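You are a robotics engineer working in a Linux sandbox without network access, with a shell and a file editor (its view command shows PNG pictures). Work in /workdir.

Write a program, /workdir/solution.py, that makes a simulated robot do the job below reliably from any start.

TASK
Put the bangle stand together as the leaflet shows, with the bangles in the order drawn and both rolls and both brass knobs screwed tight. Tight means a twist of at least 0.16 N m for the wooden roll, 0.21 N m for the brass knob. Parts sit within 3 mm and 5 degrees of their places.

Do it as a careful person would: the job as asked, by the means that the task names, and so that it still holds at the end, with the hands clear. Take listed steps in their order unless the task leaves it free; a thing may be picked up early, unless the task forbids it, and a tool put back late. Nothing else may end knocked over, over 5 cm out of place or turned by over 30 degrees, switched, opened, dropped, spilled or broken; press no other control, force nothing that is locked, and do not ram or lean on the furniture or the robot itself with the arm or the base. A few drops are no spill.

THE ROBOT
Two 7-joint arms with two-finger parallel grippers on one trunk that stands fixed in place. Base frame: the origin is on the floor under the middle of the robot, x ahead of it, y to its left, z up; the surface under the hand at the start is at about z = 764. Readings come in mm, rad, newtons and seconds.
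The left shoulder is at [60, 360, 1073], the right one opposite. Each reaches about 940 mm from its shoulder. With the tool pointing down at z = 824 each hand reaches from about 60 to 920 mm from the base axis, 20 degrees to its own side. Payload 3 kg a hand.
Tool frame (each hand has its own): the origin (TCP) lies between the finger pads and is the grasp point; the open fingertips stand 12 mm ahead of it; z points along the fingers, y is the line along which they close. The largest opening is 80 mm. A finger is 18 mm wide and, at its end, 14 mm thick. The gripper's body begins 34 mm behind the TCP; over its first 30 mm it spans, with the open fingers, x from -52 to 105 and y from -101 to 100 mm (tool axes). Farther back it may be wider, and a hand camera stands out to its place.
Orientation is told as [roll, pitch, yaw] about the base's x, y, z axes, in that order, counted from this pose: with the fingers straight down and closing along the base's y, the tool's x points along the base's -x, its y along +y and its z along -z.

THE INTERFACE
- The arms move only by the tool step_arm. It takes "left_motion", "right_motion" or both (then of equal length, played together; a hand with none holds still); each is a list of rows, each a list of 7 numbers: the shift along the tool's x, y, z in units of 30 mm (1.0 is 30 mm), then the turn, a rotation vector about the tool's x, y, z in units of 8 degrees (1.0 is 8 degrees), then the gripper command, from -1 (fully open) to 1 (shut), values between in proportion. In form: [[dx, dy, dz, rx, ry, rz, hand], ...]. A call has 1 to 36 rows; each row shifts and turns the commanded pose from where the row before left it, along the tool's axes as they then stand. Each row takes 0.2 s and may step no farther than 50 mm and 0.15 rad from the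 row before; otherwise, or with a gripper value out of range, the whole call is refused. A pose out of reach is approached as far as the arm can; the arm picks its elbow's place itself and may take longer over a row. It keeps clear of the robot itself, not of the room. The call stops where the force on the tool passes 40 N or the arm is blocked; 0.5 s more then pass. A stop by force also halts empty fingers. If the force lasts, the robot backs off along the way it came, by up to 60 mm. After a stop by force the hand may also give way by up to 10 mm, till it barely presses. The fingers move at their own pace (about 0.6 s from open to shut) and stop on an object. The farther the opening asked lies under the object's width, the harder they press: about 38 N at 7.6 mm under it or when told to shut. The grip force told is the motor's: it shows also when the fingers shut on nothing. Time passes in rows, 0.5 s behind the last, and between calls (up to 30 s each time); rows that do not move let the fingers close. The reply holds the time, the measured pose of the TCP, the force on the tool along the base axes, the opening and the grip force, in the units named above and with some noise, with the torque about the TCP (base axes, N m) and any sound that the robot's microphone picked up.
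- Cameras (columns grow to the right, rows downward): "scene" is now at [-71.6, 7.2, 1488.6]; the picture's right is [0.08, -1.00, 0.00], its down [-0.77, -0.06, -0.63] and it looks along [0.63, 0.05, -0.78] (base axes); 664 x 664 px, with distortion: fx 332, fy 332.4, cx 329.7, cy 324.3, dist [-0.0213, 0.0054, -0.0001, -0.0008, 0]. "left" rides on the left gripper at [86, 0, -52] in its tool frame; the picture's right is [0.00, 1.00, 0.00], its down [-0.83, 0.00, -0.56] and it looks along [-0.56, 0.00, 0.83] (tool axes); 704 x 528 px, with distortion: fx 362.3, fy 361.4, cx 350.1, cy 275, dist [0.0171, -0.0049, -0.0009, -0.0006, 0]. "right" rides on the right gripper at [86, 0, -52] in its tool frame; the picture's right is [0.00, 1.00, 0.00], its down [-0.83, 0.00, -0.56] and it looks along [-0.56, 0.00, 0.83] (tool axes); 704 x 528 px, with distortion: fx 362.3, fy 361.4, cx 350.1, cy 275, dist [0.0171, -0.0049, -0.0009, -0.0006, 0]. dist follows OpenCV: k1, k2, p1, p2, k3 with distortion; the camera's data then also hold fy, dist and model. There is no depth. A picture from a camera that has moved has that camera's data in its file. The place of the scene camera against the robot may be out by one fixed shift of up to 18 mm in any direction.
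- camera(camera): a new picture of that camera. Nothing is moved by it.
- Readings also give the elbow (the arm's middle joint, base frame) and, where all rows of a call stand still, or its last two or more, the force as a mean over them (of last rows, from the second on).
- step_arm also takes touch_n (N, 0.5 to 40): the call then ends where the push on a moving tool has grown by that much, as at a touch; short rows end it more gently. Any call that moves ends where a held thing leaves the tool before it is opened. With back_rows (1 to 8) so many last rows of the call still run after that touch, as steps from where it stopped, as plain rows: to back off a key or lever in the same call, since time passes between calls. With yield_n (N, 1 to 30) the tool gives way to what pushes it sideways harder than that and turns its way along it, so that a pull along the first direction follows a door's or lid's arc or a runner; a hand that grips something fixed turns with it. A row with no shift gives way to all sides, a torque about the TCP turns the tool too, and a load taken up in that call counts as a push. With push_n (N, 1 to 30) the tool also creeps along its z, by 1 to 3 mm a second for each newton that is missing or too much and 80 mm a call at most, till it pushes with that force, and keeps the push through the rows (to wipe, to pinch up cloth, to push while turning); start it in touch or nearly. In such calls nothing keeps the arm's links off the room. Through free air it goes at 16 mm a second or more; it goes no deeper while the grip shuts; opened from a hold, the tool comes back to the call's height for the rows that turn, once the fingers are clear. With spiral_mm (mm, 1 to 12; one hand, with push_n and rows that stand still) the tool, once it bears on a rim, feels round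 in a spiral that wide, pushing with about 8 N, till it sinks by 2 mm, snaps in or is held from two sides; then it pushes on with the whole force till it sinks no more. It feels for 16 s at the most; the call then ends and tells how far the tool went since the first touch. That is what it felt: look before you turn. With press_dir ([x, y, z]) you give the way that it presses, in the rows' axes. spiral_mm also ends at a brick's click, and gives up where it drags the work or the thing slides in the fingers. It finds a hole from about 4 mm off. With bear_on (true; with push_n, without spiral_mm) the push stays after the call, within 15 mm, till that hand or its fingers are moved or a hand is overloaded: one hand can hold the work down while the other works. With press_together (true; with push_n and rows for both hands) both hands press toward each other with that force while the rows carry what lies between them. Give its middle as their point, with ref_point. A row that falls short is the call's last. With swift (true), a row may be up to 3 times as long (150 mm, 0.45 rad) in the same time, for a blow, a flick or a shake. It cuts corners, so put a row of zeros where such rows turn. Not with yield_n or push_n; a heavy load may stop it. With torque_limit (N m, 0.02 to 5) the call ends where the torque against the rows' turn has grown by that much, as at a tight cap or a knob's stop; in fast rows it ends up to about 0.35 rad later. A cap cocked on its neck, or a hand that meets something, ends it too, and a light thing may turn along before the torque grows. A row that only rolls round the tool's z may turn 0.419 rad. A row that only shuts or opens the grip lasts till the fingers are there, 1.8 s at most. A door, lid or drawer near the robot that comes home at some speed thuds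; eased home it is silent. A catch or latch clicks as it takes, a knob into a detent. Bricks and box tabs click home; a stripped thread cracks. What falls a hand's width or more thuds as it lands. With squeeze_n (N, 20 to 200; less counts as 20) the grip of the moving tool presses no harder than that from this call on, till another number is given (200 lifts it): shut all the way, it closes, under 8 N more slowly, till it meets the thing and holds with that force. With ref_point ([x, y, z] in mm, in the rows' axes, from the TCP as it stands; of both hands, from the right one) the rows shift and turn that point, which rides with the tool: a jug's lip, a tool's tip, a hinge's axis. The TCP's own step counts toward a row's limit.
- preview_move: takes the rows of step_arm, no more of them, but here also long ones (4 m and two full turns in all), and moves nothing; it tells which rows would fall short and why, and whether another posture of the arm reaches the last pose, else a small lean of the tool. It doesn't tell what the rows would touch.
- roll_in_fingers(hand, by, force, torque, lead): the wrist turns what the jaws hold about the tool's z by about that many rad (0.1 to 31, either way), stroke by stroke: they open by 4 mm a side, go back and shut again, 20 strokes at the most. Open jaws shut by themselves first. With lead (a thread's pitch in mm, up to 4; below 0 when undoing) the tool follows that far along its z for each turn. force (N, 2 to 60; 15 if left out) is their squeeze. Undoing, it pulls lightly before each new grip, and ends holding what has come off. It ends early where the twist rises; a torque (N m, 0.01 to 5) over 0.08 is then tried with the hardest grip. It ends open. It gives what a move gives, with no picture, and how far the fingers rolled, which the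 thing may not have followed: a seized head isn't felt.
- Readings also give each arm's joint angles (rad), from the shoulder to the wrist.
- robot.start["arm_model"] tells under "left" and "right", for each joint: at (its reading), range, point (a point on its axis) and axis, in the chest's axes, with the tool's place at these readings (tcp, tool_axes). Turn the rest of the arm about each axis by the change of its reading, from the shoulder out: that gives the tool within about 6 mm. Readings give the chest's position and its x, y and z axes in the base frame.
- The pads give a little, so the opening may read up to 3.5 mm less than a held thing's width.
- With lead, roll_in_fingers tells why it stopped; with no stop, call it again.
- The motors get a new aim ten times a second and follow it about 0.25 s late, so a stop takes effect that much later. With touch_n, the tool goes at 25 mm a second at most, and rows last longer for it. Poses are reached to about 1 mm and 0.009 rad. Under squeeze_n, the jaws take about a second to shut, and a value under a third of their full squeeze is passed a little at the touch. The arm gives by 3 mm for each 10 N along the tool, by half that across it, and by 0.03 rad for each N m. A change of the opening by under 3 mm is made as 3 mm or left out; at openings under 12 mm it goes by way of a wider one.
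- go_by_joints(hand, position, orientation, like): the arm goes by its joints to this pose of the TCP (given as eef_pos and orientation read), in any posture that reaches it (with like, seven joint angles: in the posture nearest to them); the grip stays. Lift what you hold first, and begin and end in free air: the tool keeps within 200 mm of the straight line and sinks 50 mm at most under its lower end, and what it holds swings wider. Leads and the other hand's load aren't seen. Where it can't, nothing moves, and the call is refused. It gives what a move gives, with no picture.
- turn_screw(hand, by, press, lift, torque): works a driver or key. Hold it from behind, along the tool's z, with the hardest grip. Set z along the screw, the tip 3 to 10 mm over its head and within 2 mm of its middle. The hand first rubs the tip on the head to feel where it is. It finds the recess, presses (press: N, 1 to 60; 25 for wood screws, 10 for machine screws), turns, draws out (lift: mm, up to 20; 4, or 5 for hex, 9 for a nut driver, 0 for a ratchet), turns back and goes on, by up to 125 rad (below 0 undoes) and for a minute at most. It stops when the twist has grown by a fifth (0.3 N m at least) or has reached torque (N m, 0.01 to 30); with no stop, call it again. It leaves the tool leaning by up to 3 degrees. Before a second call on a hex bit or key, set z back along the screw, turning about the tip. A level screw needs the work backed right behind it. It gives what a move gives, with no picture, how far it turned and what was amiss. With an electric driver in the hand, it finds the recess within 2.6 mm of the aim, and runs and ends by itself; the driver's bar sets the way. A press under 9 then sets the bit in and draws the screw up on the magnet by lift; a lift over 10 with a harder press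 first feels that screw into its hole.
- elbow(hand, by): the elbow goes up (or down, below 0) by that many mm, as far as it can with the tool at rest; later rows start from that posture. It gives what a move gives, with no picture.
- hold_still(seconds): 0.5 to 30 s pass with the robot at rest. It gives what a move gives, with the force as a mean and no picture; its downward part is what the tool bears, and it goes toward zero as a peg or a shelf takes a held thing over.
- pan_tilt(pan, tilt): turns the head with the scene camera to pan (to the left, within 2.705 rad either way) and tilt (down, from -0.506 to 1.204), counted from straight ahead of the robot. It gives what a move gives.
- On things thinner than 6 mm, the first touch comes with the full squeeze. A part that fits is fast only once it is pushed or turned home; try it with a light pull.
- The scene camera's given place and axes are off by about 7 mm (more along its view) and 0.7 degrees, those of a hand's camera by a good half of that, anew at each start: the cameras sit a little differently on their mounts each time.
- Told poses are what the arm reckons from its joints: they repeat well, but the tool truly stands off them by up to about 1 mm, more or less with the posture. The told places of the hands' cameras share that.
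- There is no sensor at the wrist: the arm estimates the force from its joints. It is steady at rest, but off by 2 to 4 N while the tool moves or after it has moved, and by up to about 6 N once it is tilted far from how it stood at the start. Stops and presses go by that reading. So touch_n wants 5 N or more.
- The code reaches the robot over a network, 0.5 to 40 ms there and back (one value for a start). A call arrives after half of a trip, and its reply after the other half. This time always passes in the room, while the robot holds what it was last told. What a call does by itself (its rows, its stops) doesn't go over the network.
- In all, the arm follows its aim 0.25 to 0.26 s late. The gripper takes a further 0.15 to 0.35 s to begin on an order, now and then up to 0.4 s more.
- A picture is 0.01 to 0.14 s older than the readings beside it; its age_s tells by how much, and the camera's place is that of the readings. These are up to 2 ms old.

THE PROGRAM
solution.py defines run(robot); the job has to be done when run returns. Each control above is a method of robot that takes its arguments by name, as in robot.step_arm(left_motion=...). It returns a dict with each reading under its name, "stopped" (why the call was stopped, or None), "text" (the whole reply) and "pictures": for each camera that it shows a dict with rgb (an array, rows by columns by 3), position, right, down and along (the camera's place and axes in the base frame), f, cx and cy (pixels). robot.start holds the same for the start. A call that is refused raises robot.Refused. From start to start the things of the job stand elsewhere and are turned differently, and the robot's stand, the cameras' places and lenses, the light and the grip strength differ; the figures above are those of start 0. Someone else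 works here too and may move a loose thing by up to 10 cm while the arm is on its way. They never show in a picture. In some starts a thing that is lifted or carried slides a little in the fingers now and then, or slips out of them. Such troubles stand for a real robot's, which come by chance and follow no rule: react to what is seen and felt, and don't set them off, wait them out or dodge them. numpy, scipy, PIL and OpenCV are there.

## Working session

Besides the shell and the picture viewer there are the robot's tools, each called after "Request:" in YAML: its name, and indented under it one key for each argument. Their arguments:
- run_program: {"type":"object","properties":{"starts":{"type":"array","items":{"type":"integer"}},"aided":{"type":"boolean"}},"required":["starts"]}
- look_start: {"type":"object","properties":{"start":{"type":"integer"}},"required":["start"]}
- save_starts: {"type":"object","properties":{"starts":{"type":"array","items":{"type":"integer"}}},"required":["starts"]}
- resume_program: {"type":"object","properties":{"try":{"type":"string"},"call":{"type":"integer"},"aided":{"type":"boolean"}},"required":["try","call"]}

Start 0 reads:
time_s: 0.0
left_eef_pos: [620.7, 248.3, 1047.4]
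left_orientation: [0.0, 0.001, -0.001]
left_wrist_force: [0.0, 0.0, 0.0]
left_torque: [0.0, 0.0, 0.0]
left_finger_gap: 80.0
left_gripper_force: 0.0
left_joint angles: [0.113, 0.094, 0.086, 2.014, -0.01, 1.035, 0.202]
left_elbow: [170.1, 340.1, 1379.8]
right_eef_pos: [613.8, -240.3, 1042.3]
right_orientation: [0.0, 0.002, -0.002]
right_wrist_force: [0.0, 0.0, 0.0]
right_torque: [0.0, 0.0, 0.0]
right_finger_gap: 80.0
right_gripper_force: 0.0
right_joint angles: [0.133, 0.086, 0.082, 2.039, -0.009, 1.019, 0.22]
right_elbow: [167.2, -339.0, 1381.1]
chest position: [-0.0, 0.1, 1073.0]
chest axes: [[1.0, -0.0002, 0.0], [0.0002, 1.0, 0.0], [0.0, 0.0, 1.0]]
head pan, tilt: [0.079, 0.888]
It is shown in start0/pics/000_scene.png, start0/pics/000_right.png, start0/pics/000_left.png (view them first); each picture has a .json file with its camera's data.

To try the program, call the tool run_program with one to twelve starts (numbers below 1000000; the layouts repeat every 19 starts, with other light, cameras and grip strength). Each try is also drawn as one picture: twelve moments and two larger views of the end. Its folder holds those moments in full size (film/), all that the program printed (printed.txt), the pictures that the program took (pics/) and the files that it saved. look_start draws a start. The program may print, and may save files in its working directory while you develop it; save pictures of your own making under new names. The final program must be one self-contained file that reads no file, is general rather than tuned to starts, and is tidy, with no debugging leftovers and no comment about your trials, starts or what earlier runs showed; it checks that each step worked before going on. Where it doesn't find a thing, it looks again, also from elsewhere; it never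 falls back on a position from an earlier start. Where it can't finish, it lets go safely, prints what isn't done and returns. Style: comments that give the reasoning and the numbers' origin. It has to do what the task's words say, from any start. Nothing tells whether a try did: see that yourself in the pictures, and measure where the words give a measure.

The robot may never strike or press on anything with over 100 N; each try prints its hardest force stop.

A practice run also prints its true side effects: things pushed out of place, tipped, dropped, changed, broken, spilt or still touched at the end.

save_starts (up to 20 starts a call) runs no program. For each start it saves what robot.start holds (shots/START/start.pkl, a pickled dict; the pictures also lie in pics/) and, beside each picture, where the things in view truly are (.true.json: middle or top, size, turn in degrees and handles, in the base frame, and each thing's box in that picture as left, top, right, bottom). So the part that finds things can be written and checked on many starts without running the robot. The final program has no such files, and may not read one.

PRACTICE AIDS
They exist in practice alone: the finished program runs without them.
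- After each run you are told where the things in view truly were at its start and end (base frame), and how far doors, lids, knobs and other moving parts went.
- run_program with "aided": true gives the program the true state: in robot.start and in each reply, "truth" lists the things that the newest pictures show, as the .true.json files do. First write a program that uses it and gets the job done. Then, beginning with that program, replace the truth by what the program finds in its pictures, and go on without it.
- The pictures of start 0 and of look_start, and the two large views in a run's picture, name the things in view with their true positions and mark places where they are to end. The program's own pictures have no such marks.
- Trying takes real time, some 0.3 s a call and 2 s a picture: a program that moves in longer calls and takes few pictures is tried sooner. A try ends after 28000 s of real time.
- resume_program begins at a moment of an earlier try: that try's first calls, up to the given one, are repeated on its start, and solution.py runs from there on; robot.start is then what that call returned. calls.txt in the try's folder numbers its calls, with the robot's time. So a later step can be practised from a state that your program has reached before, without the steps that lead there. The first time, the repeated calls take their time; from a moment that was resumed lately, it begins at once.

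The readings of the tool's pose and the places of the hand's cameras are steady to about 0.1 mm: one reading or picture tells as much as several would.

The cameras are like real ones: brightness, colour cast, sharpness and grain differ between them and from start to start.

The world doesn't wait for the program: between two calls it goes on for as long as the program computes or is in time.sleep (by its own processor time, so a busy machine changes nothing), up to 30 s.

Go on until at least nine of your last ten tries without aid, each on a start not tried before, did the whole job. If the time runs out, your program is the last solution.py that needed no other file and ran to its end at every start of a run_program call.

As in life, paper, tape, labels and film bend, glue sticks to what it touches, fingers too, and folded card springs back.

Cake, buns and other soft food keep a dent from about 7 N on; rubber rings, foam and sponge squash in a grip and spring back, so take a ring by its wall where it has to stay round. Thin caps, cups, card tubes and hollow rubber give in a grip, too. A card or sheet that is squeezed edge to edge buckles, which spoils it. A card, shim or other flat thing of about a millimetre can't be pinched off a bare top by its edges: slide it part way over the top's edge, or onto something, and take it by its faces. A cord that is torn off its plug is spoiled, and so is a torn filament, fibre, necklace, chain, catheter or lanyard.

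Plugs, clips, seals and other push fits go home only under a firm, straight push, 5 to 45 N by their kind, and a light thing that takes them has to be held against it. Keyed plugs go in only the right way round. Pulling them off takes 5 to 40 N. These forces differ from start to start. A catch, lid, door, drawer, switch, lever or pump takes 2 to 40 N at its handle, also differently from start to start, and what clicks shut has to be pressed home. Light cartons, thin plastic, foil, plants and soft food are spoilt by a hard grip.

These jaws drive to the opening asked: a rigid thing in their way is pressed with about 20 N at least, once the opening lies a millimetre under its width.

```bash
cd /workdir; ls -laR . | head -60; cat start0/pics/*.json; nproc; free -g; python3 -V; pip list 2>/dev/null | head -50
```

```text
.:
total 16
drwxr-xr-x  4 agent agent 4096 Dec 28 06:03 .
drwxr-xr-x 22 root  root  4096 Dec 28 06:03 ..
drwxr-xr-x  2 agent agent 4096 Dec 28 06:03 pics
drwxr-xr-x  3 agent agent 4096 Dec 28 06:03 start0

./pics:
total 8
drwxr-xr-x 2 agent agent 4096 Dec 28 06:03 .
drwxr-xr-x 4 agent agent 4096 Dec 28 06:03 ..

./start0:
total 12
drwxr-xr-x 3 agent agent 4096 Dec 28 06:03 .
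drwxr-xr-x 4 agent agent 4096 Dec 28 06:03 ..
drwxr-xr-x 2 agent agent 4096 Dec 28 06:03 pics

./start0/pics:
total 1420
drwxr-xr-x 2 agent agent   4096 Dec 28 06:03 .
drwxr-xr-x 3 agent agent   4096 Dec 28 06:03 ..
-rw-r--r-- 1 agent agent    273 Jan  1  1970 000_left.json
-rw-r--r-- 1 agent agent 443402 Jan  1  1970 000_left.png
-rw-r--r-- 1 agent agent    274 Jan  1  1970 000_right.json
-rw-r--r-- 1 agent agent 406238 Jan  1  1970 000_right.png
-rw-r--r-- 1 agent agent    272 Jan  1  1970 000_scene.json
-rw-r--r-- 1 agent agent 574985 Jan  1  1970 000_scene.png
{"position": [534.0, 249.1, 1100.5], "right": [0.0019, 1.0, 0.0019], "down": [0.8273, -0.0026, 0.5618], "along": [0.5618, 0.0005, -0.8273], "f": 362.3, "cx": 350.1, "cy": 275.0, "fy": 361.4, "dist": [0.0171, -0.0049, -0.0009, -0.0006, 0], "model": "radial", "age_s": 0.028}{"position": [527.7, -240.1, 1094.5], "right": [0.0023, 1.0, 0.0008], "down": [0.8274, -0.0024, 0.5616], "along": [0.5616, -0.0006, -0.8274], "f": 362.3, "cx": 350.1, "cy": 275.0, "fy": 361.4, "dist": [0.0171, -0.0049, -0.0009, -0.0006, 0], "model": "radial", "age_s": 0.04}{"position": [-71.6, 7.2, 1488.6], "right": [0.0775, -0.997, 0.0], "down": [-0.7735, -0.0601, -0.6309], "along": [0.629, 0.0489, -0.7758], "f": 332.0, "cx": 329.7, "cy": 324.3, "fy": 332.4, "dist": [-0.0213, 0.0054, -0.0001, -0.0008, 0], "model": "radial", "age_s": 0.034}2
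               total        used        free      shared  buff/cache   available
Mem:               3           0           3           0           0           3
Swap:              0           0           0
Python 3.13.15
```

View /workdir/start0/pics/000_scene.png

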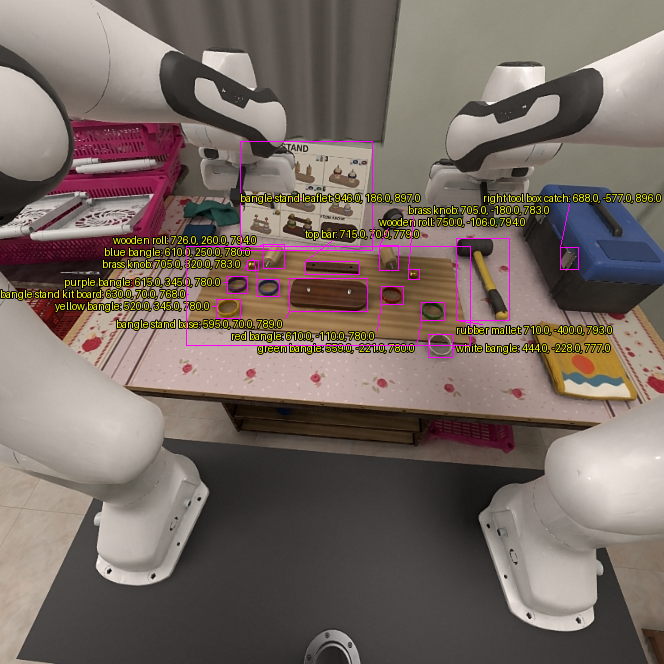

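View /workdir/start0/pics/000_right.png

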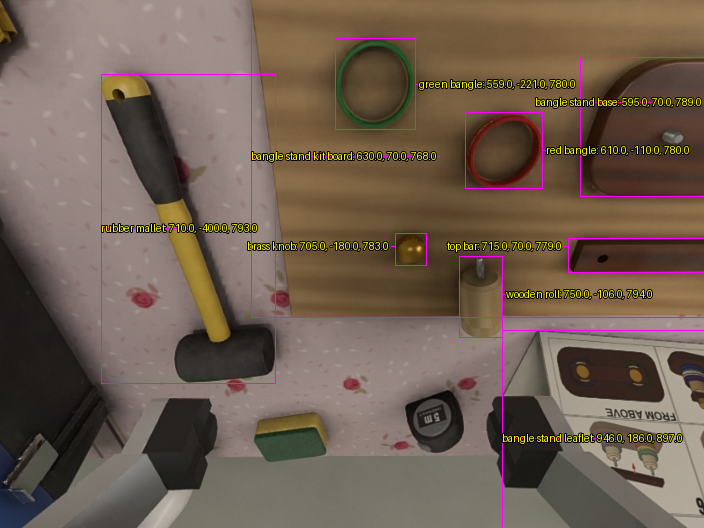

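View /workdir/start0/pics/000_left.png

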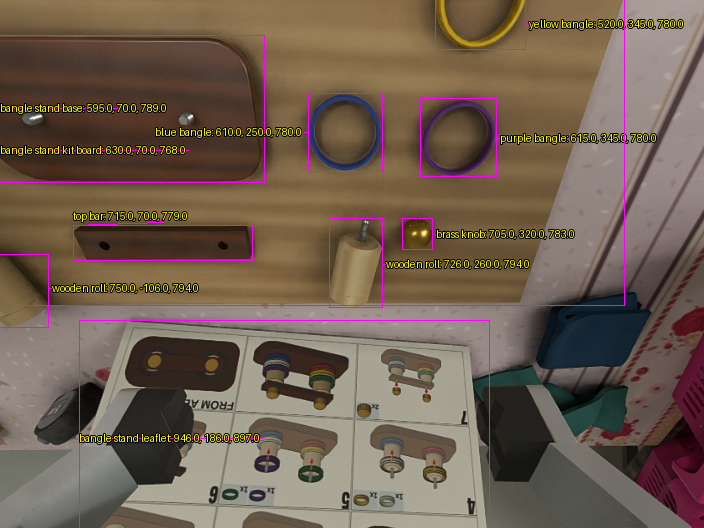

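Request:
save_starts:
  starts: [0,1,2,3,4,5,6,7,8,9,10,11,12,13,14,15,16,17,18,19]

```text
shots/0: start.pkl, pics/000_scene.true.json, pics/000_right.true.json, pics/000_left.true.json
shots/1: start.pkl, pics/000_scene.true.json, pics/000_right.true.json, pics/000_left.true.json
shots/2: start.pkl, pics/000_scene.true.json, pics/000_right.true.json, pics/000_left.true.json
shots/3: start.pkl, pics/000_scene.true.json, pics/000_right.true.json, pics/000_left.true.json
shots/4: start.pkl, pics/000_scene.true.json, pics/000_right.true.json, pics/000_left.true.json
shots/5: start.pkl, pics/000_scene.true.json, pics/000_right.true.json, pics/000_left.true.json
shots/6: start.pkl, pics/000_scene.true.json, pics/000_right.true.json, pics/000_left.true.json
shots/7: start.pkl, pics/000_scene.true.json, pics/000_right.true.json, pics/000_left.true.json
shots/8: start.pkl, pics/000_scene.true.json, pics/000_right.true.json, pics/000_left.true.json
shots/9: start.pkl, pics/000_scene.true.json, pics/000_right.true.json, pics/000_left.true.json
shots/10: start.pkl, pics/000_scene.true.json, pics/000_right.true.json, pics/000_left.true.json
shots/11: start.pkl, pics/000_scene.true.json, pics/000_right.true.json, pics/000_left.true.json
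shots/12: start.pkl, pics/000_scene.true.json, pics/000_right.true.json, pics/000_left.true.json
shots/13: start.pkl, pics/000_scene.true.json, pics/000_right.true.json, pics/000_left.true.json
shots/14: start.pkl, pics/000_scene.true.json, pics/000_right.true.json, pics/000_left.true.json
shots/15: start.pkl, pics/000_scene.true.json, pics/000_right.true.json, pics/000_left.true.json
shots/16: start.pkl, pics/000_scene.true.json, pics/000_right.true.json, pics/000_left.true.json
shots/17: start.pkl, pics/000_scene.true.json, pics/000_right.true.json, pics/000_left.true.json
shots/18: start.pkl, pics/000_scene.true.json, pics/000_right.true.json, pics/000_left.true.json
shots/19: start.pkl, pics/000_scene.true.json, pics/000_right.true.json, pics/000_left.true.json
```

```bash
cd /workdir; ls -R shots/0; cat shots/0/pics/000_scene.true.json; echo; python3 -c "
import pickle
d=pickle.load(open('shots/0/start.pkl','rb'))
for k,v in d.items():
    if k=='pictures':
        for c,p in v.items(): print(c,{a:(b if a!='rgb' else b.shape) for a,b in p.items()})
    else: print(k,repr(v))
"; python3 -c "import numpy,scipy,cv2,PIL;print(numpy.__version__,scipy.__version__,cv2.__version__,PIL.__version__)"
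```

```text
shots/0:
pics
start.pkl

shots/0/pics:
000_left.json
000_left.png
000_left.true.json
000_right.json
000_right.png
000_right.true.json
000_scene.json
000_scene.png
000_scene.true.json
{"time_s": 0.0, "things": [{"name": "bangle stand base", "centre": [595.0, 70.0, 789.0], "size": [220.0, 104.0, 32.0], "yaw": -90.0, "tilt": 0, "foot_top_z": [773.0, 805.0], "box": [289, 278, 367, 311]}, {"name": "top bar", "centre": [715.0, 70.0, 779.0], "size": [164.0, 32.0, 12.0], "yaw": -90.0, "tilt": 0, "foot_top_z": [773.0, 785.0], "box": [305, 261, 359, 274]}, {"name": "red bangle", "centre": [610.0, -110.0, 780.0], "size": [60.0, 60.0, 14.0], "yaw": -90.0, "tilt": 0, "foot_top_z": [773.0, 787.0], "box": [381, 286, 403, 304]}, {"name": "yellow bangle", "centre": [520.0, 345.0, 780.0], "size": [60.0, 60.0, 14.0], "yaw": -90.0, "tilt": 0, "foot_top_z": [773.0, 787.0], "box": [216, 299, 240, 318]}, {"name": "green bangle", "centre": [559.0, -221.0, 780.0], "size": [60.0, 60.0, 14.0], "yaw": -29.0, "tilt": 0, "foot_top_z": [773.0, 787.0], "box": [421, 302, 444, 320]}, {"name": "blue bangle", "centre": [610.0, 250.0, 780.0], "size": [60.0, 60.0, 14.0], "yaw": -90.0, "tilt": 0, "foot_top_z": [773.0, 787.0], "box": [257, 279, 279, 296]}, {"name": "white bangle", "centre": [444.0, -228.0, 777.0], "size": [60.0, 60.0, 14.0], "yaw": 134.0, "tilt": 12, "foot_top_z": [761.0, 793.0], "box": [428, 334, 452, 357]}, {"name": "purple bangle", "centre": [615.0, 345.0, 780.0], "size": [60.0, 60.0, 14.0], "yaw": -90.0, "tilt": 0, "foot_top_z": [773.0, 787.0], "box": [227, 276, 247, 293]}, {"name": "wooden roll", "centre": [726.0, 260.0, 794.0], "size": [42.0, 42.0, 89.0], "yaw": 176.0, "tilt": 90, "foot_top_z": [773.0, 815.0], "box": [263, 244, 284, 268]}, {"name": "wooden roll", "centre": [750.0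, -106.0, 794.0], "size": [42.0, 42.0, 89.0], "yaw": -174.0, "tilt": 90, "foot_top_z": [773.0, 815.0], "box": [379, 245, 398, 270]}, {"name": "brass knob", "centre": [705.0, 320.0, 783.0], "size": [28.0, 28.0, 21.0], "yaw": -90.0, "tilt": 0, "foot_top_z": [773.0, 794.0], "box": [247, 260, 258, 270]}, {"name": "brass knob", "centre": [705.0, -180.0, 783.0], "size": [28.0, 28.0, 21.0], "yaw": -90.0, "tilt": 0, "foot_top_z": [773.0, 794.0], "box": [408, 269, 419, 279]}, {"name": "bangle stand kit board", "centre": [630.0, 70.0, 768.0], "size": [760.0, 340.0, 9.0], "yaw": -90.0, "tilt": 0, "foot_top_z": [764.0, 773.0], "box": [186, 246, 470, 345]}, {"name": "rubber mallet", "centre": [710.0, -400.0, 793.0], "size": [319.0, 101.0, 58.0], "yaw": 6.0, "tilt": 0, "foot_top_z": [764.0, 822.0], "handles": [[610.0, -411.0, 779.0]], "box": [456, 238, 509, 320]}, {"name": "right tool box catch", "centre": [688.0, -577.0, 896.0], "handles": [[688.0, -570.0, 913.0]], "moves": "turns", "axis": [-1.0, 0.0, 0.0], "pivot": [688.0, -583.0, 866.0], "now": 0.0, "shut_open": [0.0, 100.0], "box": [560, 247, 578, 269]}, {"name": "bangle stand leaflet", "centre": [946.0, 186.0, 897.0], "size": [420.0, 193.0, 265.0], "yaw": -96.0, "tilt": 0, "foot_top_z": [764.0, 1029.0], "box": [240, 141, 372, 250]}]}
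stopped None
text 'time_s: 0.0\nleft_eef_pos: [620.7, 248.3, 1047.4]\nleft_orientation: [0.0, 0.001, -0.001]\nleft_wrist_force: [0.0, 0.0, 0.0]\nleft_torque: [0.0, 0.0, 0.0]\nleft_finger_gap: 80.0\nleft_gripper_force: 0.0\nleft_joint angles: [0.113, 0.094, 0.086, 2.014, -0.01, 1.035, 0.202]\nleft_elbow: [170.1, 340.1, 1379.8]\nright_eef_pos: [613.8, -240.3, 1042.3]\nright_orientation: [0.0, 0.002, -0.002]\nright_wrist_force: [0.0, 0.0, 0.0]\nright_torque: [0.0, 0.0, 0.0]\nright_finger_gap: 80.0\nright_gripper_force: 0.0\nright_joint angles: [0.133, 0.086, 0.082, 2.039, -0.009, 1.019, 0.22]\nright_elbow: [167.2, -339.0, 1381.1]\nchest position: [-0.0, 0.1, 1073.0]\nchest axes: [[1.0, -0.0002, 0.0], [0.0002, 1.0, 0.0], [0.0, 0.0, 1.0]]\nhead pan, tilt: [0.079, 0.888]'
time_s 0.0
left_eef_pos [620.7, 248.3, 1047.4]
left_orientation [0.0, 0.001, -0.001]
left_wrist_force [0.0, 0.0, 0.0]
left_torque [0.0, 0.0, 0.0]
left_finger_gap 80.0
left_gripper_force 0.0
left_joint angles [0.113, 0.094, 0.086, 2.014, -0.01, 1.035, 0.202]
left_elbow [170.1, 340.1, 1379.8]
right_eef_pos [613.8, -240.3, 1042.3]
right_orientation [0.0, 0.002, -0.002]
right_wrist_force [0.0, 0.0, 0.0]
right_torque [0.0, 0.0, 0.0]
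right_finger_gap 80.0
right_gripper_force 0.0
right_joint angles [0.133, 0.086, 0.082, 2.039, -0.009, 1.019, 0.22]
right_elbow [167.2, -339.0, 1381.1]
chest position [-0.0, 0.1, 1073.0]
chest axes [[1.0, -0.0002, 0.0], [0.0002, 1.0, 0.0], [0.0, 0.0, 1.0]]
head pan, tilt [0.079, 0.888]
scene {'position': array([ -71.6,    7.2, 1488.6]), 'right': array([ 0.0775, -0.997 ,  0.    ]), 'down': array([-0.7735, -0.0601, -0.6309]), 'along': array([ 0.629 ,  0.0489, -0.7758]), 'f': 332.0, 'cx': 329.7, 'cy': 324.3, 'fy': 332.4, 'dist': array([-0.0213,  0.0054, -0.0001, -0.0008,  0.    ]), 'model': 'radial', 'age_s': 0.034, 'rgb': (664, 664, 3)}
right {'position': array([ 527.7, -240.1, 1094.5]), 'right': array([2.3e-03, 1.0e+00, 8.0e-04]), 'down': array([ 0.8274, -0.0024,  0.5616]), 'along': array([ 5.616e-01, -6.000e-04, -8.274e-01]), 'f': 362.3, 'cx': 350.1, 'cy': 275.0, 'fy': 361.4, 'dist': array([ 0.0171, -0.0049, -0.0009, -0.0006,  0.    ]), 'model': 'radial', 'age_s': 0.04, 'rgb': (528, 704, 3)}
left {'position': array([ 534. ,  249.1, 1100.5]), 'right': array([0.0019, 1.    , 0.0019]), 'down': array([ 0.8273, -0.0026,  0.5618]), 'along': array([ 5.618e-01,  5.000e-04, -8.273e-01]), 'f': 362.3, 'cx': 350.1, 'cy': 275.0, 'fy': 361.4, 'dist': array([ 0.0171, -0.0049, -0.0009, -0.0006,  0.    ]), 'model': 'radial', 'age_s': 0.028, 'rgb': (528, 704, 3)}
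arm_model {'left': {'at': [0.11275, 0.0939, 0.08587, 2.01359, -0.00995, 1.03568, 0.20263], 'range': [[-2.86234, 2.86234], [-1.72788, 1.72788], [-2.86234, 2.86234], [0.10472, 3.03687], [-2.86234, 2.86234], [-0.57596, 3.12414], [-3.64774, 2.07694]], 'point': [[60.0, 360.0, 0.0], [60.0, 360.0, 0.0], [89.5, 356.7, 314.6], [170.0, 340.4, 306.9], [534.7, 266.1, 181.6], [534.7, 266.1, 181.6], [620.8, 248.4, 74.5]], 'axis': [[0.0, 0.0, -1.0], [0.1126, 0.9936, 0.0], [-0.0932, 0.0106, -0.9956], [0.1971, 0.9804, -0.0081], [-0.8419, 0.1735, 0.5109], [0.2021, 0.9794, 0.0005], [0.001, -0.0007, 1.0]], 'slides': [False, False, False, False, False, False, False], 'tcp': [620.7, 248.4, -25.5], 'tool_axes': [[-1.0, 0.0009, 0.001], [0.0009, 1.0, 0.0007], [-0.001, 0.0007, -1.0]]}, 'right': {'at': [0.13352, 0.085, 0.08133, 2.03907, -0.00803, 1.0191, 0.21974], 'range': [[-2.86234, 2.86234], [-1.72788, 1.72788], [-2.86234, 2.86234], [0.10472, 3.03687], [-2.86234, 2.86234], [-0.57596, 3.12414], [-3.64774, 2.07694]], 'point': [[60.0, -360.0, 0.0], [60.0, -360.0, 0.0], [86.6, -356.4, 314.9], [166.9, -338.9, 307.9], [528.3, -259.2, 176.4], [528.3, -259.2, 176.4], [614.1, -240.1, 69.3]], 'axis': [[0.0, 0.0, 1.0], [-0.1331, 0.9911, 0.0], [0.0841, 0.0113, 0.9964], [-0.2129, 0.9771, 0.0069], [0.8307, 0.1847, -0.5251], [-0.217, 0.9762, 0.0001], [-0.0012, -0.0001, -1.0]], 'slides': [False, False, False, False, False, False, False], 'tcp': [614.0, -240.1, -30.7], 'tool_axes': [[-1.0, 0.001, 0.0012], [0.001, 1.0, -0.0001], [-0.0012, -0.0001, -1.0]]}}
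2.3.5 1.16.1 4.12.0 12.3.0
```

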